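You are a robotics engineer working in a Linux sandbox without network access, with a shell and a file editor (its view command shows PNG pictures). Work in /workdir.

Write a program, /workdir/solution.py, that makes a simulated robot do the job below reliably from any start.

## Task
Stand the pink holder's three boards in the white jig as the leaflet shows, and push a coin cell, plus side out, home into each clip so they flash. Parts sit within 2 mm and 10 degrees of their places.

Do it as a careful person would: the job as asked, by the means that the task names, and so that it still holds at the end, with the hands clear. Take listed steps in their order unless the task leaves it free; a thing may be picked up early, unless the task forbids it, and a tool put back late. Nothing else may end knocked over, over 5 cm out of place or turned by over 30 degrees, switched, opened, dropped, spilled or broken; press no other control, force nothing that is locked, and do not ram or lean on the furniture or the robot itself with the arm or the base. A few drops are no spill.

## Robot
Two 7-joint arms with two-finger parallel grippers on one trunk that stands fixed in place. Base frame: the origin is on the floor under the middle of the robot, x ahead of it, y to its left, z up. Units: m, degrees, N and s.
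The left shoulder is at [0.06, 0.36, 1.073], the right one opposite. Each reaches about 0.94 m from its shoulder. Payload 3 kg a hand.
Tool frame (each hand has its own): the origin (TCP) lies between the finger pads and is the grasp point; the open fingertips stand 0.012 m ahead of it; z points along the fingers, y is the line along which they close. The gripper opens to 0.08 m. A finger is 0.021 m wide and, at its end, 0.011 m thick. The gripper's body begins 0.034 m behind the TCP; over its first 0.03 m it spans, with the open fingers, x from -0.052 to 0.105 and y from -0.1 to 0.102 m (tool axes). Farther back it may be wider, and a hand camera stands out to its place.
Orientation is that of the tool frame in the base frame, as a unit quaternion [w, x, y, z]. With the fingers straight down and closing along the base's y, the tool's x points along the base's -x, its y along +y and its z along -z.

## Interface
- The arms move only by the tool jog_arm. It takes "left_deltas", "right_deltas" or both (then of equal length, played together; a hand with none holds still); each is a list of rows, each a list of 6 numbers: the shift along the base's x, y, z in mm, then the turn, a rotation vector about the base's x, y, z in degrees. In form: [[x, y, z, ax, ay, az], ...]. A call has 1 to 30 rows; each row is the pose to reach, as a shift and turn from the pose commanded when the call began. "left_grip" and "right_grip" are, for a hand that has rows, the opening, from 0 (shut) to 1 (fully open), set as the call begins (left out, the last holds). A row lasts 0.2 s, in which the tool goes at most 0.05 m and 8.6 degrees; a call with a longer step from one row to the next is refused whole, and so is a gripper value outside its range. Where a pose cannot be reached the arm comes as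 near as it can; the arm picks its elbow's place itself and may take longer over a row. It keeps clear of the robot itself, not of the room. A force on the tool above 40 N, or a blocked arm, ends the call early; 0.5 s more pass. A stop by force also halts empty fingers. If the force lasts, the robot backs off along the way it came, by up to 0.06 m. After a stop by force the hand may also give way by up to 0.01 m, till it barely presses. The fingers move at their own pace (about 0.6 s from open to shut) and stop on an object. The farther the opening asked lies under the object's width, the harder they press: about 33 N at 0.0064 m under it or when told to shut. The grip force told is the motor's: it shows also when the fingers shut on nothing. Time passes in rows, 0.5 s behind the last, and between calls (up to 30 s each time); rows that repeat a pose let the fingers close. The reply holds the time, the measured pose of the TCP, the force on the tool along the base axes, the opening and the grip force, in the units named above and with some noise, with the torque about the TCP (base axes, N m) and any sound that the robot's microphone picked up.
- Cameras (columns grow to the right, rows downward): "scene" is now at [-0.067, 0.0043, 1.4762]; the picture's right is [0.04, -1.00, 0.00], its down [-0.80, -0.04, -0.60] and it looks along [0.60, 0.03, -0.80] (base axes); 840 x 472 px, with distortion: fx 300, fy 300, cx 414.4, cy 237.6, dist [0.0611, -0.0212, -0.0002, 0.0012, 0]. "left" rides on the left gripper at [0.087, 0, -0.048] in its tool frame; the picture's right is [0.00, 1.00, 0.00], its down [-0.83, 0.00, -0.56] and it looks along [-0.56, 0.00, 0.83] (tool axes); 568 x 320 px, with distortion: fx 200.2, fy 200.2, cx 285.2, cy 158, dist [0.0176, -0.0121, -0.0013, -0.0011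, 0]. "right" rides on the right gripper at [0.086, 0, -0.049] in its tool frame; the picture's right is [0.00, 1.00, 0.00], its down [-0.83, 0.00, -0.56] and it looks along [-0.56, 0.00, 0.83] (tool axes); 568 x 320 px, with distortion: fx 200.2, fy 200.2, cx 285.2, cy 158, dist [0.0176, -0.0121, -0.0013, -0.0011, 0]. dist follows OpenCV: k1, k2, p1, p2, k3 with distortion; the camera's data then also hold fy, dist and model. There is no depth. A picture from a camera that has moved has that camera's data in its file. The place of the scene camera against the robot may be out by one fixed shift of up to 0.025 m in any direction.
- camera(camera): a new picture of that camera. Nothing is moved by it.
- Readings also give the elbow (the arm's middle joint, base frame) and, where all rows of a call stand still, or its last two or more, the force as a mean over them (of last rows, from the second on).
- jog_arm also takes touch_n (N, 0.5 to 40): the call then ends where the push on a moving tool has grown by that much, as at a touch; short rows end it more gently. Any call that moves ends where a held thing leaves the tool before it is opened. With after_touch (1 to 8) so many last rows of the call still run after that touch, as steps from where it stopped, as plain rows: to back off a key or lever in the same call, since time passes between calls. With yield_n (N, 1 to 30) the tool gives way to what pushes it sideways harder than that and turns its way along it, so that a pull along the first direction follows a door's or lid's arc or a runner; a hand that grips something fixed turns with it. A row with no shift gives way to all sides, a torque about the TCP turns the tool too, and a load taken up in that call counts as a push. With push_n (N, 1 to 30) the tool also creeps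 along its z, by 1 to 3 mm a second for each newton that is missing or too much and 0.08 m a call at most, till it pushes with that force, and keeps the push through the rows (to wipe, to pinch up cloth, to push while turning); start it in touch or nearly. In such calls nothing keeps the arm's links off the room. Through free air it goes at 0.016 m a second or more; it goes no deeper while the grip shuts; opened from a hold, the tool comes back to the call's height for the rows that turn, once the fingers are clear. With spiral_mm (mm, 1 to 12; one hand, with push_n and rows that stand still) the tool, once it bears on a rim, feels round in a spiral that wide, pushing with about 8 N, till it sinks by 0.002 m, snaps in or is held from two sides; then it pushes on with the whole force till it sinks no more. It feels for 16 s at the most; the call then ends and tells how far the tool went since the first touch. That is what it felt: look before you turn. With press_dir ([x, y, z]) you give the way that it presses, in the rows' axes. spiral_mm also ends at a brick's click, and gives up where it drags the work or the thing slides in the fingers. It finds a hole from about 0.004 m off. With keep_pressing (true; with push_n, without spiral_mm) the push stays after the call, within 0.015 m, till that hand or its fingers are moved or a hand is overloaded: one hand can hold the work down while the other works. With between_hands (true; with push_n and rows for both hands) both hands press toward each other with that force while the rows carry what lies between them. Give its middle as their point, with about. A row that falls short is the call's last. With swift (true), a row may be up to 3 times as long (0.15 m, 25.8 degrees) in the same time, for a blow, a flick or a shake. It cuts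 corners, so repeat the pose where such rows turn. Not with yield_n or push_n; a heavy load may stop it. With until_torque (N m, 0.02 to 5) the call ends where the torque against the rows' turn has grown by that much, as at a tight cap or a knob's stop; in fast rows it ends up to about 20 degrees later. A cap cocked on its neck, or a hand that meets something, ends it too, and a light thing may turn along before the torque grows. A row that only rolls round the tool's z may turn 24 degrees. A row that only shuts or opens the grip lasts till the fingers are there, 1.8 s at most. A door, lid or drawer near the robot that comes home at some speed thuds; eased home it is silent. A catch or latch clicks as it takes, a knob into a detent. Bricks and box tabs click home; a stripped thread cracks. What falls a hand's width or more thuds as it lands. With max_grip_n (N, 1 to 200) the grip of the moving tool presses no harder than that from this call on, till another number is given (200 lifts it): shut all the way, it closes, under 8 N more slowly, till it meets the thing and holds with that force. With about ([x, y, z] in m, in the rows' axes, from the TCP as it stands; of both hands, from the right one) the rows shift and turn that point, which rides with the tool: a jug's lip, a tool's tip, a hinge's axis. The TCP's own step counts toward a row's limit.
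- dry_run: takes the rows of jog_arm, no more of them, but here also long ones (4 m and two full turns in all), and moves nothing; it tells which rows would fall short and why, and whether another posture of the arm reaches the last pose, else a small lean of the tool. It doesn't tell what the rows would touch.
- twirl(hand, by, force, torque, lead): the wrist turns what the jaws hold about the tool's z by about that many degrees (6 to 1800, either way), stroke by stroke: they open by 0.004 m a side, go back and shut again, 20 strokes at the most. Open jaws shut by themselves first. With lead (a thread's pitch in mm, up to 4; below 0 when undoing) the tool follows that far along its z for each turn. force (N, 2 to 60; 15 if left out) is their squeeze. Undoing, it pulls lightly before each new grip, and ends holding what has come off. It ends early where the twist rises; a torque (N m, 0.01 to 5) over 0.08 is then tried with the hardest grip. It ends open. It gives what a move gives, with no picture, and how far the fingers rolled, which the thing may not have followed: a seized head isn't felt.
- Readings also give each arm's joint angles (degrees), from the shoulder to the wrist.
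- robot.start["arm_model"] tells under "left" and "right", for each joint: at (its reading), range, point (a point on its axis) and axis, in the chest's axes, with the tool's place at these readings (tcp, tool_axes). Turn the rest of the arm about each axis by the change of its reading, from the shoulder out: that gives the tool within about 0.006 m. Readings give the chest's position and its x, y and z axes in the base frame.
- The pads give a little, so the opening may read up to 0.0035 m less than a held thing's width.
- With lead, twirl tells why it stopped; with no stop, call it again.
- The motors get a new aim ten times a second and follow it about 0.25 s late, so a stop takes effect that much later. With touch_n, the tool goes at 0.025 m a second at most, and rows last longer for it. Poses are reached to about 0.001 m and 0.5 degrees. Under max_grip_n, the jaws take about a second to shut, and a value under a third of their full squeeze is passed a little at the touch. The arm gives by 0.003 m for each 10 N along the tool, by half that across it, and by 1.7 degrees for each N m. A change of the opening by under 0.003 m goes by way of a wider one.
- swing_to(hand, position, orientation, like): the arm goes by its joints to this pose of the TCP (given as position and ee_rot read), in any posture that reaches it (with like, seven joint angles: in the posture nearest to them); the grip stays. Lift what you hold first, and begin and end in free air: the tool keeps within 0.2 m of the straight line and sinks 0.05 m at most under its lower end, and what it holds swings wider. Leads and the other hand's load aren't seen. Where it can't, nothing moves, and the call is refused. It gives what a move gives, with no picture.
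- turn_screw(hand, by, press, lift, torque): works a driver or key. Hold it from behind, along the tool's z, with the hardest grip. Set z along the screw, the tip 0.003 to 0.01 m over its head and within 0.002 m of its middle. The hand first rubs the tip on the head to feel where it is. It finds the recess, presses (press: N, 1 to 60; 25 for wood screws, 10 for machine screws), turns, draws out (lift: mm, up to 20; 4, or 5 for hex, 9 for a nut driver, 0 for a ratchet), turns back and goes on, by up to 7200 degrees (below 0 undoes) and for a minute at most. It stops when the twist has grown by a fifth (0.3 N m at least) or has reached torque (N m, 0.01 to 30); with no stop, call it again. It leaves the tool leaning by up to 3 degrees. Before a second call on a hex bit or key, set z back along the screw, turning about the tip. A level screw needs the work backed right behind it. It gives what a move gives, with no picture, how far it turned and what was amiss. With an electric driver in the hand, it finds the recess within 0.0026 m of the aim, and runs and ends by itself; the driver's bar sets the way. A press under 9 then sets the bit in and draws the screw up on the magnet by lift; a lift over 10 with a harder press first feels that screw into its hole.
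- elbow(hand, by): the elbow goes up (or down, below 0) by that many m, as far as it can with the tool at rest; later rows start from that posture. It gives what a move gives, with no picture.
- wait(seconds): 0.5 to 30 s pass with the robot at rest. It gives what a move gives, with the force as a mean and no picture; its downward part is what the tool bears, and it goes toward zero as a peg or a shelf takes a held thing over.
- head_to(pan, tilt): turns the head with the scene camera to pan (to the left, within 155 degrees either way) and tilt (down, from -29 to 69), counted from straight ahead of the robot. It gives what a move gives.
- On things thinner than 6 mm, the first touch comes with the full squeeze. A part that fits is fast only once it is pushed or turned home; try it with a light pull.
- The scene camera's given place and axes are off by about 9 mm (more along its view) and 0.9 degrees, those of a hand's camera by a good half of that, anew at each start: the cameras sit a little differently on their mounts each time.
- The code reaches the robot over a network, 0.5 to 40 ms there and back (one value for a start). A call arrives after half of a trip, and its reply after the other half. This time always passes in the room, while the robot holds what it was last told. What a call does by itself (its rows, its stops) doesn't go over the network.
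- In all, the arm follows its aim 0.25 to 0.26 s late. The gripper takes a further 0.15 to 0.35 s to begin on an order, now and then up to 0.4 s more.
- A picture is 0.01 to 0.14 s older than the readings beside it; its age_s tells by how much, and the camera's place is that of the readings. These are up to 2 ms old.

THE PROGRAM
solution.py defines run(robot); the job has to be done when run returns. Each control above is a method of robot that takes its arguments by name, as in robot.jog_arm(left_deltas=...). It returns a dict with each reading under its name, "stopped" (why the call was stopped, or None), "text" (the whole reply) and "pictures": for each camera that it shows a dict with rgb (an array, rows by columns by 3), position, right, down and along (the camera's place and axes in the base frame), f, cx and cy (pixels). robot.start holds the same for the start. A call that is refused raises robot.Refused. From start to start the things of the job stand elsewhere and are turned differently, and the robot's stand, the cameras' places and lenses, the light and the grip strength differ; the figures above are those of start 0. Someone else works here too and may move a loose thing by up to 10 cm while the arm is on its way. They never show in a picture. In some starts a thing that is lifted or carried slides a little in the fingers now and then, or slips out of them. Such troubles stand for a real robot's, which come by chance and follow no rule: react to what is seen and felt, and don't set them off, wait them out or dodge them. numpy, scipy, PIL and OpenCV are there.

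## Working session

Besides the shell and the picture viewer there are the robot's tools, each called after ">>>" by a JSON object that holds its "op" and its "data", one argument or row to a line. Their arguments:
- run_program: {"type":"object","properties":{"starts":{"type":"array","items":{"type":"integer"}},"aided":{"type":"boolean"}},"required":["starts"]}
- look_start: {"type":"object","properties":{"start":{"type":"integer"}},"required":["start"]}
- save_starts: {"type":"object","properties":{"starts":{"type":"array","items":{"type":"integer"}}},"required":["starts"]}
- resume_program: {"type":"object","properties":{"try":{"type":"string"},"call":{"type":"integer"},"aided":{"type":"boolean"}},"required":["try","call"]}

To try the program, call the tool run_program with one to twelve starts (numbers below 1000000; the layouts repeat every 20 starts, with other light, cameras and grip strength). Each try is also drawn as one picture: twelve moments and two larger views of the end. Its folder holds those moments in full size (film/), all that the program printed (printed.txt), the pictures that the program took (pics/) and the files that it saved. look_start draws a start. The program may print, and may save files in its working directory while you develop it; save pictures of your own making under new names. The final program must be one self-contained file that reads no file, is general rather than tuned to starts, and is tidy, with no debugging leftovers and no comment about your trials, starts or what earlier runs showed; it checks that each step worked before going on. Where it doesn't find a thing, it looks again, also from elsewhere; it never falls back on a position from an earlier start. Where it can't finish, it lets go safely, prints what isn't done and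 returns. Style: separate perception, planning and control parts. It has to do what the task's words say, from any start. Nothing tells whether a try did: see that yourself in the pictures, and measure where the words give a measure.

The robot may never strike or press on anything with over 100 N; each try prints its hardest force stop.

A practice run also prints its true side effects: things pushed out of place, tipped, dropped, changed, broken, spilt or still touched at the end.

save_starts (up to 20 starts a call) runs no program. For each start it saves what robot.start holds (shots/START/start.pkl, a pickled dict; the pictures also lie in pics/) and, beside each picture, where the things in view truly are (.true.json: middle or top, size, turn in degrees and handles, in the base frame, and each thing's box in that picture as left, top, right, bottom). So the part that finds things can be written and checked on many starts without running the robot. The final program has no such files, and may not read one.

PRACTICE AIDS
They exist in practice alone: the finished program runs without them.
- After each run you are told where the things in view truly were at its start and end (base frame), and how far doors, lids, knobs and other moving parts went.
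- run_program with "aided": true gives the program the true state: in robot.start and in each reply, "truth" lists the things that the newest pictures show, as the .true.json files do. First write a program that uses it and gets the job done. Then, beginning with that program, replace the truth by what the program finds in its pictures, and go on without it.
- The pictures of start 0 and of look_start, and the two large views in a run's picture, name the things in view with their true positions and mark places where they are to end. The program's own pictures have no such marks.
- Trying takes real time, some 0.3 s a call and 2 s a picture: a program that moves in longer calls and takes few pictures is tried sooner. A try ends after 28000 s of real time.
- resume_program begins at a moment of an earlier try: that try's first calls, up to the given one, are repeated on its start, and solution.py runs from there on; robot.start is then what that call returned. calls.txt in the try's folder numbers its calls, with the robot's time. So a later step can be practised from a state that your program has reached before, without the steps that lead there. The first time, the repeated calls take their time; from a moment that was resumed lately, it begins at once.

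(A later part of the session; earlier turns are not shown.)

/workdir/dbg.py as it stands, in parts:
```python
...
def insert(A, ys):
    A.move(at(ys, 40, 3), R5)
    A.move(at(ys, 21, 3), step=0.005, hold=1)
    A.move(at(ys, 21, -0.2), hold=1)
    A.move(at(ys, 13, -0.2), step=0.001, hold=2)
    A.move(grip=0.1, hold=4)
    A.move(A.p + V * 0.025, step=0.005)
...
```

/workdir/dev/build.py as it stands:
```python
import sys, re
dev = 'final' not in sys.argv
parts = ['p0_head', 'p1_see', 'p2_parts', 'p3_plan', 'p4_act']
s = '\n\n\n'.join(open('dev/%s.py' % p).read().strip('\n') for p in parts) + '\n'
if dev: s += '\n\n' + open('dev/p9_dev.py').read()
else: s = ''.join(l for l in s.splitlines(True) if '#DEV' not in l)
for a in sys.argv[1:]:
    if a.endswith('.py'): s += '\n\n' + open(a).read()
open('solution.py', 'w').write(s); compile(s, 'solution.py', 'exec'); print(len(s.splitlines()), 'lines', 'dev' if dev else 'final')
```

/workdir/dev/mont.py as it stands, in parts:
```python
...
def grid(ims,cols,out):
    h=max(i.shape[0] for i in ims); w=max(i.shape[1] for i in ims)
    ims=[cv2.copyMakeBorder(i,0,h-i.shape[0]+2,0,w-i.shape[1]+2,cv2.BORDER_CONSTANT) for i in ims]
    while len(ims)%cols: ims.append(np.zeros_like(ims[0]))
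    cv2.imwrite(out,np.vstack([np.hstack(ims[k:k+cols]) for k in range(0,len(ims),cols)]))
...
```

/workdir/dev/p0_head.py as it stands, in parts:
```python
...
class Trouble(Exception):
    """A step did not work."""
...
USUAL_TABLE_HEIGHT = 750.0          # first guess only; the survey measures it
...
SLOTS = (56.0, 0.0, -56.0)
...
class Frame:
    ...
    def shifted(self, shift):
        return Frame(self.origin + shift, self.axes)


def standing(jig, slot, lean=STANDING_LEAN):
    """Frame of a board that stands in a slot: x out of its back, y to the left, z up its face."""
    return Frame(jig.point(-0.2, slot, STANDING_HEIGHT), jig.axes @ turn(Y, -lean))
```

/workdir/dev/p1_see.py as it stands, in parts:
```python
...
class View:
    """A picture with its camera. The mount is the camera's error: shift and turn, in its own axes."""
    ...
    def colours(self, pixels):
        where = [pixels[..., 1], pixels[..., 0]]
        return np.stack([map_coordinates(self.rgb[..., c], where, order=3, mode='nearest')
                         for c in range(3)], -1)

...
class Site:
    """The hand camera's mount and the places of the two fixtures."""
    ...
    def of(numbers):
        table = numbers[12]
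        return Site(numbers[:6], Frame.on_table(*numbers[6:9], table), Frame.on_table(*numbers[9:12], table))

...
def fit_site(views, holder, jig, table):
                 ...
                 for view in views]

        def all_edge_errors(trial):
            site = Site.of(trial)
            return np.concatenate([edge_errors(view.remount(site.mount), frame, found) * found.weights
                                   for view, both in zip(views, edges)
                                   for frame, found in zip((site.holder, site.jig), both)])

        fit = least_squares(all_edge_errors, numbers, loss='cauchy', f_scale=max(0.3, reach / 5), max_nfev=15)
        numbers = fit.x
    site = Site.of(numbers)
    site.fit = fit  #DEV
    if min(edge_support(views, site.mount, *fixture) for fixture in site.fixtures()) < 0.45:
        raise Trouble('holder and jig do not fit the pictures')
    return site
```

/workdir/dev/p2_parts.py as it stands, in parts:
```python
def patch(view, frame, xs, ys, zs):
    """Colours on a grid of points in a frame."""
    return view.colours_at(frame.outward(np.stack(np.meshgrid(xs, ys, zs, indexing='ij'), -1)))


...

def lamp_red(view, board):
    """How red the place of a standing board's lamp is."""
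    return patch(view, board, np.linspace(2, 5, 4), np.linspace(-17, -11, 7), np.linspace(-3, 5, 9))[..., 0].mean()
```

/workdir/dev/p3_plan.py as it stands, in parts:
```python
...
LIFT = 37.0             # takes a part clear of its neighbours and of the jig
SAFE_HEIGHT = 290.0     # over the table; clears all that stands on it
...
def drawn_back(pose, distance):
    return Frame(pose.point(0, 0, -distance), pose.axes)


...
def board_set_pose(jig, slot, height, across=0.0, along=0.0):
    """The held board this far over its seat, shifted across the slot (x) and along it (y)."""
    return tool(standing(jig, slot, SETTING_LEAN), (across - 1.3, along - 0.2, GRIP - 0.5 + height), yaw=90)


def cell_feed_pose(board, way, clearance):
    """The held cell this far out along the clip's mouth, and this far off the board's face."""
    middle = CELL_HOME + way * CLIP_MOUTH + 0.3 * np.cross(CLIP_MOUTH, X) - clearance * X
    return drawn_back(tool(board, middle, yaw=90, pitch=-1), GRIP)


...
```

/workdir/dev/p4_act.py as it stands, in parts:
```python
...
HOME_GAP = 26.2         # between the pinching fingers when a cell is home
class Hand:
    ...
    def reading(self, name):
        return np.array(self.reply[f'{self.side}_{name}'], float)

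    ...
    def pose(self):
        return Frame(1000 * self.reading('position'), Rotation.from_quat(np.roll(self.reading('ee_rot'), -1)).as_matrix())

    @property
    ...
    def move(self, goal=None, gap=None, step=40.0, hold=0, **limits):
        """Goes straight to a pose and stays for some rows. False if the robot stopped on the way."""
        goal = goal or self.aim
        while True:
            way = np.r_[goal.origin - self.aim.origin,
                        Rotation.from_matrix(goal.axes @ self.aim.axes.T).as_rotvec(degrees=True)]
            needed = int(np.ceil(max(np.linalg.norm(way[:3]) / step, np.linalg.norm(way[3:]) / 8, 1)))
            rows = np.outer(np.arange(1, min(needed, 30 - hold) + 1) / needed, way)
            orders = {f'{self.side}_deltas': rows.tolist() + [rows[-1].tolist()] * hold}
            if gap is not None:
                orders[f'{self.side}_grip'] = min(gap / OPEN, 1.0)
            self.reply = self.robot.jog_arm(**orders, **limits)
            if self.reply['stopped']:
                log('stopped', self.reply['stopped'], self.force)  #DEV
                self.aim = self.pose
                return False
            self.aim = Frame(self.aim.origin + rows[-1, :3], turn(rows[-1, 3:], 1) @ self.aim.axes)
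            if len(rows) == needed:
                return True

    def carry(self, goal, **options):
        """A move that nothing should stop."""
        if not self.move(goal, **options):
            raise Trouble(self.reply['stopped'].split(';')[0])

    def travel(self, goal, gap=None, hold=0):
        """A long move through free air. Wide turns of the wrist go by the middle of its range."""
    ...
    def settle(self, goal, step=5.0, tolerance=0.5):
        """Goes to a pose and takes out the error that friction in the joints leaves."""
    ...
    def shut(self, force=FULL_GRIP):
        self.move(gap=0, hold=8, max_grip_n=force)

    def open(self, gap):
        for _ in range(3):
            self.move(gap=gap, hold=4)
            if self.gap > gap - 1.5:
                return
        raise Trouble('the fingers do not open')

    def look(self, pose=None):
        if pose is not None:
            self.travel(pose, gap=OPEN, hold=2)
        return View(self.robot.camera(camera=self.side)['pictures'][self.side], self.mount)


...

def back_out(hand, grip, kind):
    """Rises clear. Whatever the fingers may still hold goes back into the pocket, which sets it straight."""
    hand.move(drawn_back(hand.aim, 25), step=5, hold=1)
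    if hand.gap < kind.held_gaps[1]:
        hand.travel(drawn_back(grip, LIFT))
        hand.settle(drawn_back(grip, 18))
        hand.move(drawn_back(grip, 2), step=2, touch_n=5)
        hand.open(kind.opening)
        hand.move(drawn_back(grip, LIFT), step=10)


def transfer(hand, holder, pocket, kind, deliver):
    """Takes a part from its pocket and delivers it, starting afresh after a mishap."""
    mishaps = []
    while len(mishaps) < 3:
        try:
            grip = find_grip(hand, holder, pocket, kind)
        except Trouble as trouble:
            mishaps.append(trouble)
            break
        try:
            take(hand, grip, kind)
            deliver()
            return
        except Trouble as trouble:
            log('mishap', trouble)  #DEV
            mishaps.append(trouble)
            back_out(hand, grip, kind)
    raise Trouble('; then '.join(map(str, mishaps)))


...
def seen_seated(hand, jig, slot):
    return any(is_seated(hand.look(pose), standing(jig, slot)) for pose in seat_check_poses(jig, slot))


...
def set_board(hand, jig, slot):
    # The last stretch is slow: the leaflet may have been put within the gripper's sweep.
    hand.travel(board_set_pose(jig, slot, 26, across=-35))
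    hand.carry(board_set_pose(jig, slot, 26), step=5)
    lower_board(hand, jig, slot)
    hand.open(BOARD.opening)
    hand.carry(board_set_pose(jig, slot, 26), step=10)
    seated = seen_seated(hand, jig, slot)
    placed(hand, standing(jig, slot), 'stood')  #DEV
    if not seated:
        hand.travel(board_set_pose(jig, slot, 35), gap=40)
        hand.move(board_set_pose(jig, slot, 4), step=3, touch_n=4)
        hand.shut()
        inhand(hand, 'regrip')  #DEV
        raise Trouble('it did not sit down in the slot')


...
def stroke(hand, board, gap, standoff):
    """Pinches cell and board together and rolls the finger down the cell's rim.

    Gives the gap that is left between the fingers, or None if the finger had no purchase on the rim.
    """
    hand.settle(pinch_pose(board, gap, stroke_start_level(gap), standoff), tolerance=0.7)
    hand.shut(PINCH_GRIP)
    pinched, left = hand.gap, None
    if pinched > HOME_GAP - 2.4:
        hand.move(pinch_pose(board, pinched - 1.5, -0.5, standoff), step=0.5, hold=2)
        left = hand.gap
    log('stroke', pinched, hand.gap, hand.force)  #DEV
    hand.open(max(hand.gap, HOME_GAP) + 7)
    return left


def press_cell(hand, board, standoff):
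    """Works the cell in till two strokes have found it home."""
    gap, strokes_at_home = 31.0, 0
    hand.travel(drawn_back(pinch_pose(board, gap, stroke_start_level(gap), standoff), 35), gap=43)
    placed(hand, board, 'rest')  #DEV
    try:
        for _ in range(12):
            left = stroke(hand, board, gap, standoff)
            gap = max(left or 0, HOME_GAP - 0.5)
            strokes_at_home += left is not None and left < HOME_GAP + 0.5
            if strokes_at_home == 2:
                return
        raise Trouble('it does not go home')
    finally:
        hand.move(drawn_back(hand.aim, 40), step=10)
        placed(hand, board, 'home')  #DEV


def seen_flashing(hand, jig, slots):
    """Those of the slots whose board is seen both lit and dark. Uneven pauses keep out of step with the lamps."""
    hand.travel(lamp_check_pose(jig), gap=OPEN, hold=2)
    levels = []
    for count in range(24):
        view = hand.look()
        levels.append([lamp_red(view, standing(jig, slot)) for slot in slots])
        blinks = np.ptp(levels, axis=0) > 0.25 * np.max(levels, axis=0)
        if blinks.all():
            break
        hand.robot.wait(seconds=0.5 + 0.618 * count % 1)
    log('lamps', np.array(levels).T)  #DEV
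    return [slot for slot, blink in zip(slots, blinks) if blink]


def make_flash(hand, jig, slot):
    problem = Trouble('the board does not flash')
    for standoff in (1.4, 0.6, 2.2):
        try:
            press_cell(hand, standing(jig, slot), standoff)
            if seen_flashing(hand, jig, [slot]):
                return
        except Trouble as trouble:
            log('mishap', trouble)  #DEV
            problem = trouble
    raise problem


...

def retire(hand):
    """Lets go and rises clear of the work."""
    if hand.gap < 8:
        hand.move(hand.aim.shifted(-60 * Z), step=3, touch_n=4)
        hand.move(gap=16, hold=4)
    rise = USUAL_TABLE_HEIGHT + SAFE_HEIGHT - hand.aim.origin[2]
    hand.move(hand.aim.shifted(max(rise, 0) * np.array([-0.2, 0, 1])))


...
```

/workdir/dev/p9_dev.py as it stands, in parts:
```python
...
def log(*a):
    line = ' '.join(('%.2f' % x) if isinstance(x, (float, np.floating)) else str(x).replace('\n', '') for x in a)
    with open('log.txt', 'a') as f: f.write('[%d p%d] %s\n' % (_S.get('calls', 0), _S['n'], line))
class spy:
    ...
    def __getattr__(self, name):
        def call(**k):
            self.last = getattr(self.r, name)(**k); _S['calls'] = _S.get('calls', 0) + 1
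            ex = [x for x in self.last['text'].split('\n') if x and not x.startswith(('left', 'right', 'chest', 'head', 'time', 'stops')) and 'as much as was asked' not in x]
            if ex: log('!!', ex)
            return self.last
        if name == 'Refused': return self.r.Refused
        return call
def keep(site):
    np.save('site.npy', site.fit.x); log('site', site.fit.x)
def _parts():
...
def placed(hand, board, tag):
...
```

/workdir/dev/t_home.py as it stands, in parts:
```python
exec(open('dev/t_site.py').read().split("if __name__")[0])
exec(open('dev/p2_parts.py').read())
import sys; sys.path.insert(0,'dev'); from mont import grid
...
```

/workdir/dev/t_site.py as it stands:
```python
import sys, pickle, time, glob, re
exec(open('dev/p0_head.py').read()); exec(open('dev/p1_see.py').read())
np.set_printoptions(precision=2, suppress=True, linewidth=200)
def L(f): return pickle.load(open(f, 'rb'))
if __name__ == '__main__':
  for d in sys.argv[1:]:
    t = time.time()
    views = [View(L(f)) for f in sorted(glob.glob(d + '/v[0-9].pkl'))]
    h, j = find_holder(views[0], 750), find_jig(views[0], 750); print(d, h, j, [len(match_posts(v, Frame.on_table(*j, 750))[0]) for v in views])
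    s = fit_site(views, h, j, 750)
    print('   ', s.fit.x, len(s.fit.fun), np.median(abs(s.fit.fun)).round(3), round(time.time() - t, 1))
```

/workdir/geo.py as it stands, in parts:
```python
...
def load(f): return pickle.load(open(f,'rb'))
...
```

```bash
cd /workdir && for s in 1 5; do echo == $s; grep -E '\] (INJ|down|in|mishap|stood|rest|stopped) ' runs/054_start$s/log.txt | grep -v 'down 5.50' | cut -d' ' -f3- | cut -c1-120; done; grep -B3 -A3 '40 N' runs/054_start1/log.txt | grep -v '!!' | cut -c1-150
```

```text
== 1
INJ (1.3, 1.3)
down 7.50 0.00 0.00 [-1.19 -0.45  1.94] [-2.05 -0.82  3.17]
down 7.50 -0.80 -0.80 [-0.1   0.46  1.63] [-3.62 -0.33  4.45]
down 7.50 0.80 -0.96 [0.41 0.32 3.04] [-2.54 -2.02  6.51]
down 7.50 -0.40 -1.76 [ 0.01 -0.68  1.78] [-1.2  -1.38  1.82]
down 7.50 -1.60 -2.56 [ 0.1   0.72 -0.07] [0.25 0.19 0.06]
down 3.50 -1.60 -2.56 [-0.49  0.92 -0.1 ] [0.33 0.01 0.14]
stood [('board', [-2.3, 0.8, -0.2], 93)]
INJ (-1.5, -1.3)
down 7.50 0.00 0.00 [ 0.1   0.55 -0.06] [ 2.05 -0.05  0.87]
down 3.50 0.00 0.00 [0.01 1.45 0.91] [1.74 4.19 1.76]
stood [('board', [-2.3, -0.2, -0.2], 95)]
INJ (-1.3, 1.6)
down 7.50 0.00 0.00 [0.49 0.25 1.84] [ 0.08 -0.79  3.7 ]
down 7.50 -0.80 -0.40 [0.89 0.45 1.93] [-0.4  -1.24  7.03]
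down 7.50 0.80 -1.01 [0.3  0.07 0.74] [-0.47 -0.04  1.26]
down 7.50 -0.40 -1.81 [0.69 0.07 1.98] [ 1.78 -0.2   2.54]
down 3.50 -0.40 -1.81 [ 0.8  -0.13  1.35] [ 3.17 -1.84  1.82]
stood [('board', [-2.3, 0.8, -0.2], 95)]
INJ (1.3, 0.8)
in 0.70 3.87 13.97
in 1.60 -0.33 -0.00
rest [('board', [-2.3, 0.8, -0.2], 95), (' cell', [10.5, 0.4, 1.5], 96)]
INJ (-1.3, -0.8)
in 0.70 0.33 0.72
rest [('board', [-2.3, 0.8, -0.2], 95), (' cell', [9.8, -0.3, 1.6], 97)]
stopped stopped in row 12 (right hand): the held thing left the tool; the commanded pose is now the measured one [-1.72 
stopped stopped in row 3 (right hand): the force on the tool passed its limit at 40 N (the readings are from after the s
mishap stopped in row 3 (right hand): the force on the tool passed its limit at 40 N (the readings are from after the st
rest [('board', [-2.3, 0.8, -0.2], 95), (' cell', [-0.9, 0.8, 1.2], 95)]
INJ (-1.0, 1.0)
in 0.70 -0.56 -0.01
rest [('board', [-2.3, 0.8, -0.2], 95), (' cell', [9.7, -0.3, 0.6], 97)]
== 5
INJ (1.3, 1.3)
down 7.50 0.00 0.00 [-0.77  0.2   1.73] [-1.51 -0.29  2.38]
down 3.50 0.00 0.00 [-1.06 -0.2   0.6 ] [-2.92 -0.12  0.91]
stood [('board', [-1.5, 0.2, -0.2], 95)]
INJ (-1.5, -1.3)
down 7.50 0.00 0.00 [0.89 0.3  1.23] [ 0.64 -1.33  4.11]
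down 7.50 -0.80 -0.66 [0.18 0.66 2.43] [-0.62  1.38  3.78]
down 7.50 0.80 0.03 [ 0.69 -0.63  0.43] [ 0.47 -0.05  0.07]
down 3.50 0.80 0.03 [0.51 0.57 1.2 ] [1.69 2.96 1.02]
stood [('board', [-0.4, 1.2, -0.3], 91)]
INJ (-1.3, 1.6)
down 7.50 0.00 0.00 [0.25 0.7  2.03] [ 0.71 -0.61  4.81]
down 7.50 -0.80 -0.30 [-0.26 -0.6   2.93] [-1.33 -2.53  6.97]
down 7.50 0.80 -1.10 [ 0.46 -0.1   1.23] [ 1.01 -0.54  1.27]
down 3.50 0.80 -1.10 [0.27 0.5  1.7 ] [3.13 0.65 1.73]
stood [('board', [-1.3, 0.2, -0.2], 95)]
INJ (1.3, 0.8)
in 0.70 0.55 5.84
rest [('board', [-1.5, 0.2, -0.2], 95), (' cell', [10.9, 0.0, 0.7], 96)]
INJ (-1.3, -0.8)
in 0.70 3.88 12.13
in 1.60 3.78 12.71
in -0.60 3.73 13.38
in -1.40 3.79 13.24
in 0.70 3.66 11.44
mishap it does not go into the clip's mouth
INJ (-1.0, 1.0)
in 0.70 2.48 10.92
in 1.60 0.47 0.15
rest [('board', [-1.4, 1.2, -0.2], 95), (' cell', [9.4, 0.0, -0.3], 95)]
INJ (0, 0)
in 0.70 0.70 -0.13
rest [('board', [-1.3, 1.2, -0.2], 95), (' cell', [10.1, 0.7, -0.4], 96)]
[222 p45] stroke 29.00 28.00 [-1.27  0.4   4.97]
[226 p45] stroke 26.30 26.90 [-1.1  -0.66  6.61]
[231 p45] stroke 24.30 24.40 [-3.54 -1.53 11.62]
[233 p45] stopped stopped in row 3 (right hand): the force on the tool passed its limit at 40 N (the readings are from after the stop); the commanded 
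[235 p46] home [('board', [-2.3, 0.8, -0.2], 95), (' cell', [-0.9, 0.8, 1.2], 95)]
[235 p46] mishap stopped in row 3 (right hand): the force on the tool passed its limit at 40 N (the readings are from after the stop)
[237 p47] rest [('board', [-2.3, 0.8, -0.2], 95), (' cell', [-0.9, 0.8, 1.2], 95)]
[240 p47] stroke 32.70 32.80 [-1.13 -1.27  6.07]
[244 p47] stroke 32.90 32.90 [-0.21 -0.57  3.86]
```

```bash
cd /workdir && sed -i 's/for standoff in (1.4, 0.6, 2.2):/for standoff in (1.4, 1.9, 0.8):/' dev/p4_act.py && cat > dev/inj3.py <<'E'
_cnt = {}
def _nth(name):
    _cnt[name] = _cnt.get(name, 0) + 1; return _cnt[name]
_low = lower_board
def lower_board(hand, jig, slot):
    if _nth('low') in (1, 3):
        o = (1.0, 2.0) if _cnt['low'] == 1 else (-0.5, -2.5)
        hand.settle(board_set_pose(jig, slot, 15, *o)); hand.carry(board_set_pose(jig, slot, 7.5, *o), step=1.5, hold=3)
        log('INJ early', hand.force); return
    _low(hand, jig, slot)
_feed = feed_cell
def feed_cell(hand, board):
    n = _nth('feed')
    if n == 2:
        hand.travel(cell_feed_pose(board, 38, 45)); hand.open(8); hand.shut(); log('INJ drop')
    if n == 3:
        hand.travel(cell_feed_pose(board, 38, 3)); hand.robot.jog_arm(right_deltas=[[500, 0, 0, 0, 0, 0]])
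    _feed(hand, board)
E
python dev/build.py dev/inj3.py
```

```text
963 lines dev
```

>>> {"op": "run_program", "data": {
  "starts": [1,8],
  "aided": true
}}

```text
start 1: the program ran to its end; ended at 407 s after 252 calls; force stops 0; side effects: none; picture: runs/055_start1/film.png
truly, at the start (base frame, m): fresh coin cell middle [0.41, 0.18, 0.768], turned -90.0 degrees; fresh coin cell middle [0.41, 0.135, 0.768], turned -90.0 degrees; flasher board middle [0.41, -0.05, 0.768], turned 0.0 degrees; fresh coin cell middle [0.41, 0.09, 0.768], turned -90.0 degrees; leaflet middle [0.675, 0.062, 0.883], turned -92.0 degrees; strip of 14 circuit boards middle [0.822, 0.314, 0.753], turned -93.0 degrees; strip of 13 circuit boards middle [0.816, 0.383, 0.777], turned 74.0 degrees; strip of 11 circuit boards middle [0.795, 0.418, 0.774], turned 87.0 degrees; strip of 13 circuit boards middle [0.837, 0.354, 0.765], turned -94.0 degrees; strip of 13 circuit boards middle [0.835, 0.343, 0.759], turned 88.0 degrees; strip of 14 circuit boards middle [0.829, 0.391, 0.766], turned -91.0 degrees; strip of 14 circuit boards middle [0.842, 0.35, 0.753], turned -92.0 degrees; strip of 14 circuit boards middle [0.84, 0.385, 0.759], turned 91.0 degrees
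truly, at the end (base frame, m): flasher board middle [0.503, 0.121, 0.776], turned -90.0 degrees; flasher board middle [0.503, 0.066, 0.776], turned -90.0 degrees; fresh coin cell middle [0.463, 0.037, 0.752], turned -89.0 degrees; flasher board middle [0.503, 0.01, 0.776], turned -90.0 degrees; fresh coin cell middle [0.507, -0.051, 0.752], turned 114.0 degrees; leaflet middle [0.675, 0.062, 0.883], turned -92.0 degrees; plug charger middle [0.615, 0.635, 0.762], turned 105.0 degrees
Stopped: row 1 steps farther than a row can; nothing moved.
Not done: middle cell (it slipped from the fingers; then it does not show in its pocket).
Not done: right cell (not begun).

start 8: the program ran to its end; ended at 484 s after 292 calls; force stops 0; side effects: try cell3 on the floor; picture: runs/055_start8/film.png
truly, at the start (base frame, m): flasher board middle [0.36, 0.13, 0.768], turned 0.0 degrees; fresh coin cell middle [0.36, 0.28, 0.768], turned -90.0 degrees; flasher board middle [0.36, 0.091, 0.768], turned -180.0 degrees; fresh coin cell middle [0.36, 0.235, 0.768], turned -90.0 degrees; flasher board middle [0.36, 0.05, 0.768], turned 0.0 degrees; fresh coin cell middle [0.36, 0.19, 0.768], turned -90.0 degrees; leaflet middle [0.621, 0.165, 0.883], turned -90.0 degrees; strip of 11 circuit boards middle [0.744, 0.518, 0.774], turned 87.0 degrees; strip of 13 circuit boards middle [0.766, 0.483, 0.777], turned 74.0 degrees; strip of 14 circuit boards middle [0.772, 0.414, 0.753], turned -93.0 degrees
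truly, at the end (base frame, m): flasher board middle [0.453, 0.221, 0.776], turned -90.0 degrees; fresh coin cell middle [0.452, 0.222, 0.776], turned -88.0 degrees; flasher board middle [0.453, 0.165, 0.776], turned -90.0 degrees; fresh coin cell middle [0.398, 0.139, 0.752], turned -89.0 degrees; flasher board middle [0.453, 0.109, 0.776], turned -90.0 degrees; fresh coin cell middle [0.478, -0.267, 0.01], turned -56.0 degrees; leaflet middle [0.621, 0.165, 0.883], turned -90.0 degrees; plug charger middle [0.565, 0.735, 0.762], turned 105.0 degrees; strip of 9 circuit boards middle [0.714, 0.705, 0.757], turned 107.0 degrees
Stopped: row 1 steps farther than a row can; nothing moved.
Not done: middle cell (it slipped from the fingers; then it does not show in its pocket).
Not done: right cell (not begun).
```

```bash
cd /workdir && for s in 1 8; do echo == $s; grep -E '\] (INJ|regrip|mishap|stood|stopped|home) ' runs/055_start$s/log.txt | cut -d' ' -f3- | cut -c1-130; done
```

```text
== 1
INJ early [-1.41 -0.64  2.27]
stood [('board', [-2.9, -0.3, 4.9], 103)]
regrip board [ 0.1  0.4 13.7] -88.00 95 30 gap 5.20
mishap it did not sit down in the slot
stood [('board', [-2.4, -0.3, -0.2], 95)]
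INJ early [ 0.17 -0.29 -0.26]
stood [('board', [-2.4, 0.7, -0.2], 95)]
stood [('board', [-2.4, 0.7, -0.2], 95)]
home [('board', [-2.4, -0.3, -0.2], 95), (' cell', [-0.9, 0.8, 1.3], 95)]
INJ drop
mishap it slipped from the fingers
stopped stopped in row 7 (right hand): the force on the tool changed by as much as was asked; the commanded pose now lies on the r
== 8
INJ early [-1.28 -0.59  1.94]
stood [('board', [-2.2, 0.8, 3.1], 110)]
regrip board [-0.  -0.2 14.9] -87.00 96 32 gap 5.40
mishap it did not sit down in the slot
stopped stopped in row 8 (right hand): the force on the tool changed by as much as was asked; the commanded pose now lies on the r
stood [('board', [-1.5, -0.2, 0.1], 95)]
INJ early [0.97 0.72 2.19]
stood [('board', [-2.3, -2.2, 5.1], 99)]
regrip board [ 1.4 -0.2 14.5] -91.00 99 27 gap 5.40
mishap it did not sit down in the slot
stood [('board', [-1.7, -0.2, 0.1], 95)]
stood [('board', [-1.9, -0.2, 0.1], 95)]
home [('board', [-1.5, -0.2, 0.1], 95), (' cell', [-0.7, 1.0, 0.4], 95)]
INJ drop
mishap it slipped from the fingers
stopped stopped in row 8 (right hand): the force on the tool changed by as much as was asked; the commanded pose now lies on the r
```

```bash
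cd /workdir && python - <<'E'
s=open('dev/p4_act.py').read()
a=s.index('def back_out'); b=s.index('def transfer')
s=s[:a]+'''def back_out(hand, grip, kind):
    """Rises clear. Whatever the fingers may still hold goes back into the pocket, which sets it straight."""
    hand.move(drawn_back(hand.aim, 25), step=5, hold=1)
    if hand.gap < kind.held_gaps[1]:
        try:
            hand.travel(drawn_back(grip, LIFT))
            hand.settle(drawn_back(grip, 18))
        finally:
            hand.put_down(grip.origin[2] + 2, kind.opening)


'''+s[b:]
s=s.replace('''    def look(self, pose=None):''','''    def put_down(self, height, gap):
        """Sinks to this height or to a touch, lets go and rises again."""
        start = self.aim
        self.move(start.shifted((height - start.origin[2]) * Z), step=2, touch_n=5)
        self.open(gap)
        self.move(start.shifted(20 * Z), step=10)

    def look(self, pose=None):''')
s=s.replace('''            self.reply = self.robot.jog_arm(**orders, **limits)
''','''            try:
                self.reply = self.robot.jog_arm(**orders, **limits)
            except self.robot.Refused as refusal:
                raise Trouble(refusal) from refusal
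''')
a=s.index('def retire'); b=s.index('def run')
s=s[:a]+'''def retire(hand):
    """Rises clear of the work, a little toward the robot."""
    rise = USUAL_TABLE_HEIGHT + SAFE_HEIGHT - hand.aim.origin[2]
    hand.move(hand.aim.shifted(max(rise, 0) * (Z - 0.2 * X)))


'''+s[b:]
s=s.replace('''        return Frame(1000 * self.reading('position'), Rotation.from_quat(np.roll(self.reading('ee_rot'), -1)).as_matrix())
''','''        rotation = Rotation.from_quat(np.roll(self.reading('ee_rot'), -1))
        return Frame(1000 * self.reading('position'), rotation.as_matrix())
''')
s=s.replace('''    """Those of the slots whose board is seen both lit and dark. Uneven pauses keep out of step with the lamps."""''','''    """Those of the slots whose board is seen both lit and dark, in pictures at uneven intervals."""''')
s=s.replace('''            left = stroke(hand, board, gap, standoff)
            gap = max(left or 0, HOME_GAP - 0.5)
            strokes_at_home += left is not None and left < HOME_GAP + 0.5
            if strokes_at_home == 2:
''','''            reached = stroke(hand, board, gap, standoff)
            gap = HOME_GAP - 0.5 if reached is None else max(reached, HOME_GAP - 0.5)
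            if reached is not None and reached < HOME_GAP + 0.5:
                strokes_at_home += 1
            if strokes_at_home == 2:
''')
s=s.replace('''    Gives the gap that is left between the fingers, or None if the finger had no purchase on the rim.
''','''    Gives the gap reached between the fingers, which tells how far the cell still stands out,
    or None if the finger came too high on the rim to roll down it.
''')
s=s.replace("pinched, left = hand.gap, None","pinched, reached = hand.gap, None").replace("        left = hand.gap\n","        reached = hand.gap\n").replace("    return left\n","    return reached\n")
open('dev/p4_act.py','w').write(s)
E
sed -i 's/hand.robot.jog_arm(right_deltas=\[\[500, 0, 0, 0, 0, 0\]\])/hand.move(gap=-5)/; s/if n == 2:/if n == 99:/; s/in (1, 3):/in (99,):/; s/if n == 3:/if n in (2, 3, 4):/' dev/inj3.py; sed -i "s/if name == 'Refused': return self.r.Refused/if name == 'Refused': return self.r.Refused/" dev/p9_dev.py; python dev/build.py dev/inj3.py
```

```text
973 lines dev
```

>>> {"op": "run_program", "data": {
  "starts": [8],
  "aided": true
}}

```text
start 8: the program ran to its end; ended at 532 s after 328 calls; force stops 0; side effects: none; picture: runs/056_start8/film.png
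truly, at the start (base frame, m): flasher board middle [0.36, 0.13, 0.768], turned 0.0 degrees; fresh coin cell middle [0.36, 0.28, 0.768], turned -90.0 degrees; flasher board middle [0.36, 0.091, 0.768], turned -180.0 degrees; fresh coin cell middle [0.36, 0.235, 0.768], turned -90.0 degrees; flasher board middle [0.36, 0.05, 0.768], turned 0.0 degrees; fresh coin cell middle [0.36, 0.19, 0.768], turned -90.0 degrees; leaflet middle [0.621, 0.165, 0.883], turned -90.0 degrees; strip of 11 circuit boards middle [0.744, 0.518, 0.774], turned 87.0 degrees; strip of 13 circuit boards middle [0.766, 0.483, 0.777], turned 74.0 degrees; strip of 14 circuit boards middle [0.772, 0.414, 0.753], turned -93.0 degrees
truly, at the end (base frame, m): flasher board middle [0.453, 0.221, 0.776], turned -90.0 degrees; fresh coin cell middle [0.452, 0.222, 0.776], turned -90.0 degrees; flasher board middle [0.453, 0.165, 0.776], turned -90.0 degrees; fresh coin cell middle [0.36, 0.234, 0.768], turned -90.0 degrees; flasher board middle [0.453, 0.11, 0.776], turned -90.0 degrees; fresh coin cell middle [0.452, 0.11, 0.776], turned -90.0 degrees; leaflet middle [0.621, 0.165, 0.883], turned -90.0 degrees; plug charger middle [0.565, 0.735, 0.762], turned 105.0 degrees; strip of 9 circuit boards middle [0.714, 0.705, 0.757], turned 107.0 degrees
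Not done: middle cell (-0.0625 is not a number from 0 to 1; then -0.0625 is not a number from 0 to 1; then -0.0625 is not a number from 0 to 1).
```

```bash
cd /workdir && python - <<'E'
s=open('dev/p1_see.py').read()
s=s.replace('''        fit = least_squares(all_edge_errors, numbers, loss='cauchy', f_scale=max(0.3, reach / 5), max_nfev=15)
        numbers = fit.x
''','''        numbers = least_squares(all_edge_errors, numbers, loss='cauchy',
                                f_scale=max(0.3, reach / 5), max_nfev=15).x
''').replace("    site.fit = fit  #DEV","    site.numbers = numbers  #DEV")
open('dev/p1_see.py','w').write(s)
s=open('dev/p9_dev.py').read().replace('site.fit.x','site.numbers'); open('dev/p9_dev.py','w').write(s)
s=open('dev/p2_parts.py').read()
s=s.replace('''    return patch(view, board, np.linspace(2, 5, 4), np.linspace(-17, -11, 7), np.linspace(-3, 5, 9))[..., 0].mean()''','''    colours = patch(view, board, np.linspace(2, 5, 4), np.linspace(-17, -11, 7), np.linspace(-3, 5, 9))
    return colours[..., 0].mean()''')
open('dev/p2_parts.py','w').write(s)
E
python dev/build.py final; python -m pyflakes solution.py 2>&1 | head; python - <<'E'
import ast,re,collections
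src=open('/workdir/solution.py').read(); t=ast.parse(src)
names=collections.Counter(re.findall(r'[A-Za-z_]\w*',src))
defs=[n.name for n in ast.walk(t) if isinstance(n,(ast.FunctionDef,ast.ClassDef))]+[x.id for n in ast.walk(t) if isinstance(n,ast.Assign) for tg in n.targets for x in ast.walk(tg) if isinstance(x,ast.Name)]
print('once:',[d for d in set(defs) if names[d]<2])
print('long:',[(i+1,len(l)) for i,l in enumerate(src.splitlines()) if len(l)>112])
print([l for l in src.splitlines() if re.search(r'\b(log|spy|inhand|placed|keep|pickle|truth)\(|DEV|open\(\'',l)])
E
sed -n '/^# Control/,$p' solution.py | sed -n '/^def find_grip/,$p'
```

```text
889 lines final
python3.13: No module named pyflakes
once: ['run']
long: []
['    return np.median(np.log(np.maximum(colours[..., 0], 1) / np.maximum(colours[..., 1], 1)))']
def find_grip(hand, holder, pocket, kind):
    for side, pose in kind.face_poses(holder, pocket):
        if kind.shows_mark(hand.look(pose), holder, pocket, side):
            return kind.grip_pose(holder, pocket, side)
    raise Trouble('it does not show in its pocket')


def take(hand, grip, kind):
    hand.travel(drawn_back(grip, LIFT), gap=kind.opening)
    hand.settle(grip, step=10)
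    hand.shut()
    if not kind.fits(hand.gap):
        hand.open(kind.opening)
        raise Trouble('the fingers did not get hold of it')
    hand.carry(drawn_back(grip, LIFT), step=10, hold=1)
    if not kind.fits(hand.gap):
        raise Trouble('it slipped from the fingers')


def back_out(hand, grip, kind):
    """Rises clear. Whatever the fingers may still hold goes back into the pocket, which sets it straight."""
    hand.move(drawn_back(hand.aim, 25), step=5, hold=1)
    if hand.gap < kind.held_gaps[1]:
        try:
            hand.travel(drawn_back(grip, LIFT))
            hand.settle(drawn_back(grip, 18))
        finally:
            hand.put_down(grip.origin[2] + 2, kind.opening)


def transfer(hand, holder, pocket, kind, deliver):
    """Takes a part from its pocket and delivers it, starting afresh after a mishap."""
    mishaps = []
    while len(mishaps) < 3:
        try:
            grip = find_grip(hand, holder, pocket, kind)
        except Trouble as trouble:
            mishaps.append(trouble)
            break
        try:
            take(hand, grip, kind)
            deliver()
            return
        except Trouble as trouble:
            mishaps.append(trouble)
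            back_out(hand, grip, kind)
    raise Trouble('; then '.join(map(str, mishaps)))


# ---- Standing a board

def seen_seated(hand, jig, slot):
    return any(is_seated(hand.look(pose), standing(jig, slot)) for pose in seat_check_poses(jig, slot))


def lower_board(hand, jig, slot):
    """Feels the board down into the grooves. Where it catches, it rises and comes down a little aside."""
    along = 0.0
    for across in (0.0, -0.8, 0.8, -0.4, -1.6, 1.6, 0.4):
        hand.settle(board_set_pose(jig, slot, 15, across, along))
        for height in (7.5, 5.5, 3.5):
            hand.carry(board_set_pose(jig, slot, height, across, along), step=1.5, hold=3)
            push = hand.force @ jig.axes
            if push[2] > 3.5:
                break
        else:
            return
        along += np.clip(0.5 * push[1], -0.8, 0.8)
    raise Trouble('it does not go into the slot')


def set_board(hand, jig, slot):
    # The last stretch is slow: the leaflet may have been put within the gripper's sweep.
    hand.travel(board_set_pose(jig, slot, 26, across=-35))
    hand.carry(board_set_pose(jig, slot, 26), step=5)
    lower_board(hand, jig, slot)
    hand.open(BOARD.opening)
    hand.carry(board_set_pose(jig, slot, 26), step=10)
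    seated = seen_seated(hand, jig, slot)
    if not seated:
        hand.travel(board_set_pose(jig, slot, 35), gap=40)
        hand.move(board_set_pose(jig, slot, 4), step=3, touch_n=4)
        hand.shut()
        raise Trouble('it did not sit down in the slot')


# ---- Fitting a cell

def feed_cell(hand, board):
    """Lays the cell against the board's face, slides it into the clip's mouth and leaves it there."""
    hand.travel(cell_feed_pose(board, 38, 3))
    hand.settle(cell_feed_pose(board, 22, 3))
    if not CELL.fits(hand.gap):
        raise Trouble('it slipped from the fingers')
    hand.carry(cell_feed_pose(board, 22, -0.4), hold=1)
    hand.carry(cell_feed_pose(board, 17, -0.4), step=1)
    for clearance in (0.7, 1.6, -0.6, -1.4, 0.7):
        hand.carry(cell_feed_pose(board, 14, clearance), step=1, hold=3)
        short = (hand.pose.origin - hand.aim.origin) @ board.axes @ CLIP_MOUTH
        push = hand.force @ board.axes @ CLIP_MOUTH
        if short < 2 or push < 3:
            break
    else:
        hand.carry(cell_feed_pose(board, 24, 1), step=2)
        raise Trouble("it does not go into the clip's mouth")
    if clearance != 0.7:
        hand.carry(cell_feed_pose(board, 14, 0.7), hold=1)
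    hand.open(8)
    hand.carry(drawn_back(hand.aim, 22), step=5)


def stroke(hand, board, gap, standoff):
    """Pinches cell and board together and rolls the finger down the cell's rim.

    Gives the gap reached between the fingers, which tells how far the cell still stands out,
    or None if the finger came too high on the rim to roll down it.
    """
    hand.settle(pinch_pose(board, gap, stroke_start_level(gap), standoff), tolerance=0.7)
    hand.shut(PINCH_GRIP)
    pinched, reached = hand.gap, None
    if pinched > HOME_GAP - 2.4:
        hand.move(pinch_pose(board, pinched - 1.5, -0.5, standoff), step=0.5, hold=2)
        reached = hand.gap
    hand.open(max(hand.gap, HOME_GAP) + 7)
    return reached


def press_cell(hand, board, standoff):
    """Works the cell in till two strokes have found it home."""
    gap, strokes_at_home = 31.0, 0
    hand.travel(drawn_back(pinch_pose(board, gap, stroke_start_level(gap), standoff), 35), gap=43)
    try:
        for _ in range(12):
            reached = stroke(hand, board, gap, standoff)
            gap = HOME_GAP - 0.5 if reached is None else max(reached, HOME_GAP - 0.5)
            if reached is not None and reached < HOME_GAP + 0.5:
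                strokes_at_home += 1
            if strokes_at_home == 2:
                return
        raise Trouble('it does not go home')
    finally:
        hand.move(drawn_back(hand.aim, 40), step=10)


def seen_flashing(hand, jig, slots):
    """Those of the slots whose board is seen both lit and dark, in pictures at uneven intervals."""
    hand.travel(lamp_check_pose(jig), gap=OPEN, hold=2)
    levels = []
    for count in range(24):
        view = hand.look()
        levels.append([lamp_red(view, standing(jig, slot)) for slot in slots])
        blinks = np.ptp(levels, axis=0) > 0.25 * np.max(levels, axis=0)
        if blinks.all():
            break
        hand.robot.wait(seconds=0.5 + 0.618 * count % 1)
    return [slot for slot, blink in zip(slots, blinks) if blink]


def make_flash(hand, jig, slot):
    problem = Trouble('the board does not flash')
    for standoff in (1.4, 1.9, 0.8):
        try:
            press_cell(hand, standing(jig, slot), standoff)
            if seen_flashing(hand, jig, [slot]):
                return
        except Trouble as trouble:
            problem = trouble
    raise problem


# ---- The job

def work(robot, hand, undone):
    """Does the job, striking from undone what has been seen to be done and noting why the rest is not."""
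    site = survey(hand, search_holder(robot, hand, Hand(robot, 'left')))
    hand.mount = site.mount
    holder, jig = site.holder, site.jig

    for name, pocket, slot in zip(SLOT_NAMES, BOARD_POCKETS, SLOTS):
        try:
            transfer(hand, holder, pocket, BOARD, lambda: set_board(hand, jig, slot))
            del undone[f'{name} board']
        except Trouble as trouble:
            undone[f'{name} board'] = trouble

    for name, pocket, slot in zip(SLOT_NAMES, CELL_POCKETS, SLOTS):
        try:
            if f'{name} board' in undone:
                raise Trouble('its board does not stand')
            transfer(hand, holder, pocket, CELL, lambda: feed_cell(hand, standing(jig, slot)))
            make_flash(hand, jig, slot)
            del undone[f'{name} cell']
        except Trouble as trouble:
            undone[f'{name} cell'] = trouble

    flashing = seen_flashing(hand, jig, SLOTS)
    for name, slot in zip(SLOT_NAMES, SLOTS):
        if slot not in flashing:
            undone.setdefault(f'{name} cell', 'its board does not flash at the end')
        if not seen_seated(hand, jig, slot):
            undone.setdefault(f'{name} board', 'it is not seated at the end')


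def retire(hand):
    """Rises clear of the work, a little toward the robot."""
    rise = USUAL_TABLE_HEIGHT + SAFE_HEIGHT - hand.aim.origin[2]
    hand.move(hand.aim.shifted(max(rise, 0) * (Z - 0.2 * X)))


def run(robot):
    hand = Hand(robot, 'right')
    undone = {f'{name} {part}': 'not begun' for part in ('board', 'cell') for name in SLOT_NAMES}
    try:
        work(robot, hand, undone)
    except (Trouble, robot.Refused) as trouble:
        print(f'Stopped: {trouble}.')
    retire(hand)
    for part, reason in undone.items():
        print(f'Not done: {part} ({reason}).')
    if not undone:
        print('Done: three boards stand in the jig and flash.')
```

```bash
cd /workdir && python - <<'E'
s=open('dev/p4_act.py').read()
s=s.replace('''    seated = seen_seated(hand, jig, slot)
    placed(hand, standing(jig, slot), 'stood')  #DEV
    if not seated:
''','''    placed(hand, standing(jig, slot), 'stood')  #DEV
    if not seen_seated(hand, jig, slot):
        # Taken up again, the board can be set straight in its pocket.
''')
open('dev/p4_act.py','w').write(s)
E
python dev/build.py final; cat > dev/t_lamp.py <<'E'
exec(open('dev/t_site.py').read().split("if __name__")[0])
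exec(open('dev/p2_parts.py').read())
for d in sorted(glob.glob('runs/052_*')):
    s=Site.of(np.load(d+'/site.npy')); out=[]
    ls=[l for l in open(d+'/log.txt') if 'lamps' in l][:2]
    for l in ls:
        n=int(re.search(r'p(\d+)\]',l).group(1)); k=len(re.findall(r'\[([^\[\]]*)\]',l.split('lamps')[1])[0].split())
        lv=np.array([[lamp_red(View(L(d+'/p%d.pkl'%i),s.mount),standing(s.jig,y)) for y in SLOTS] for i in range(n-k+1,n+1)])
        out.append(np.ptp(lv,axis=0)/lv.max(0))
    print(d[-3:],*out)
E
python dev/t_lamp.py; python - <<'E'
import sys,json,cv2,numpy as np,glob; sys.path.insert(0,'/workdir/dev'); from mont import grid
ims=[]
for st in range(20):
    best=None
    for f in glob.glob('/workdir/shots/%d/pics/*.true.json'%st):
        if 'scene' in f: continue
        for t in json.load(open(f))['things']:
            if t['name']=='leaflet' and 'box' in t:
                b=np.clip(t['box'],0,[568,320,568,320]); a=(b[2]-b[0])*(b[3]-b[1])
                if best is None or a>best[0]: best=(a,f,b)
    if best:
        im=cv2.imread(best[1].replace('.true.json','.png')); b=best[2]
        im=cv2.resize(im[b[1]:b[3],b[0]:b[2]][::-1,::-1],(300,260)); cv2.putText(im,str(st),(2,14),0,0.5,(0,0,255)); ims.append(im)
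grid(ims,5,'/workdir/tmp/leaf.png')
E
```

```text
889 lines final
100 [0.41 0.11 0.1 ] [0.43 0.58 0.21]
101 [0.37 0.08 0.09] [0.28 0.47 0.18]
102 [0.39 0.08 0.1 ] [0.34 0.52 0.05]
103 [0.38 0.05 0.05] [0.44 0.57 0.13]
104 [0.43 0.11 0.12] [0.51 0.68 0.21]
105 [0.31 0.16 0.18] [0.42 0.56 0.02]
106 [0.41 0.12 0.12] [0.42 0.58 0.19]
107 [0.4  0.04 0.04] [0.44 0.55 0.01]
108 [0.39 0.19 0.22] [0.4  0.58 0.15]
109 [0.34 0.05 0.03] [0.3  0.47 0.09]
110 [0.41 0.07 0.1 ] [0.34 0.54 0.04]
111 [0.38 0.11 0.1 ] [0.47 0.57 0.16]
```

View /workdir/tmp/leaf.png

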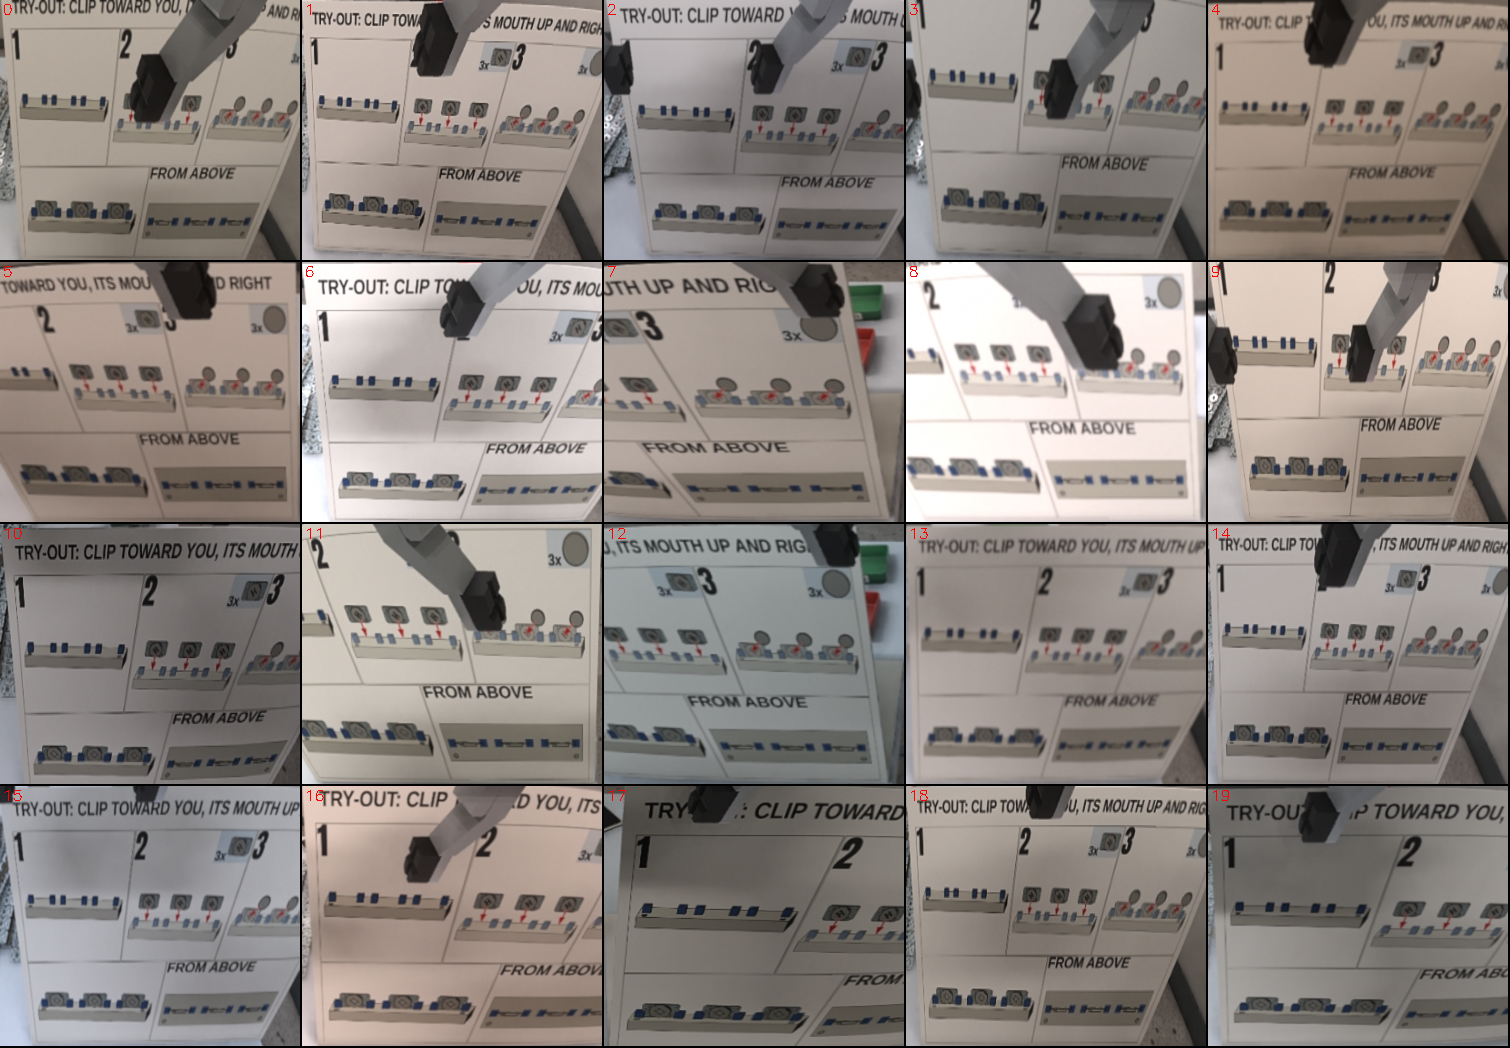

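```bash
cd /workdir && cat > dev/t_lamp.py <<'E'
exec(open('dev/t_site.py').read().split("if __name__")[0])
exec(open('dev/p2_parts.py').read())
def P(view,board): return patch(view, board, np.linspace(2, 5, 4), np.linspace(-17, -11, 7), np.linspace(-3, 5, 9))
M={'R/G':lambda v,b:np.log(P(v,b)[...,0].mean()/P(v,b)[...,1].mean()),
   'R/B':lambda v,b:np.log(P(v,b)[...,0].mean()/P(v,b)[...,2].mean()),
   'R/med':lambda v,b:np.log(P(v,b)[...,0].mean()/np.median(v.rgb[...,1]))}
live={k:[] for k in M}; dead={k:[] for k in M}
for d in sorted(glob.glob('runs/05[1234]_*')):
    if '053_start1' in d: continue
    s=Site.of(np.load(d+'/site.npy'))
    ls=[l for l in open(d+'/log.txt') if 'lamps' in l]
    for j,l in ((0,ls[0]),(1,ls[1]),(2,ls[-1])):
        if '054_start5' in d and j==1: pass
        n=int(re.search(r'p(\d+)\]',l).group(1)); k=len(re.findall(r'\[([^\[\]]*)\]',l.split('lamps')[1])[0].split())
        V=[View(L(d+'/p%d.pkl'%i),s.mount) for i in range(n-k+1,n+1)]
        for key,f in M.items():
            r=np.ptp([[f(v,standing(s.jig,y)) for y in SLOTS] for v in V],axis=0)
            live[key]+=list(r[:j+1]); dead[key]+=list(r[j+1:])
for k in M: print(k,'live',np.sort(live[k])[:6],'dead',np.sort(dead[k])[-6:])
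E
python dev/t_lamp.py
```

```text
R/G live [0.28 0.28 0.29 0.3  0.3  0.31] dead [0.02 0.02 0.02 0.02 0.03 0.05]
R/B live [0.28 0.28 0.3  0.3  0.31 0.31] dead [0.04 0.04 0.04 0.04 0.05 0.05]
R/med live [0.3  0.3  0.3  0.32 0.33 0.33] dead [0.04 0.04 0.04 0.04 0.05 0.06]
```

```bash
cd /workdir && python - <<'E'
s=open('dev/p2_parts.py').read()
s=s.replace('''def lamp_red(view, board):
    """How red the place of a standing board's lamp is."""''','''def lamp_redness(view, board):
    """Red against green at the place of a standing board's lamp, so that the exposure plays no part."""''').replace("    return colours[..., 0].mean()","    return np.log((colours[..., 0].mean() + 1) / (colours[..., 1].mean() + 1))")
open('dev/p2_parts.py','w').write(s)
s=open('dev/p4_act.py').read()
s=s.replace("lamp_red(","lamp_redness(").replace("> 0.25 * np.max(levels, axis=0)","> 0.15")
open('dev/p4_act.py','w').write(s)
E
python dev/build.py final; grep -n -B2 -A3 'lamp_redness' solution.py | head -30; md5sum solution.py; cp solution.py dev/final_v1.txt
```

```text
889 lines final
391-
392-
393:def lamp_redness(view, board):
394-    """Red against green at the place of a standing board's lamp, so that the exposure plays no part."""
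395-    colours = patch(view, board, np.linspace(2, 5, 4), np.linspace(-17, -11, 7), np.linspace(-3, 5, 9))
396-    return np.log((colours[..., 0].mean() + 1) / (colours[..., 1].mean() + 1))
--
817-    for count in range(24):
818-        view = hand.look()
819:        levels.append([lamp_redness(view, standing(jig, slot)) for slot in slots])
820-        blinks = np.ptp(levels, axis=0) > 0.15
821-        if blinks.all():
822-            break
2f8eafdbd2bf8404d69809527087062a  solution.py
```

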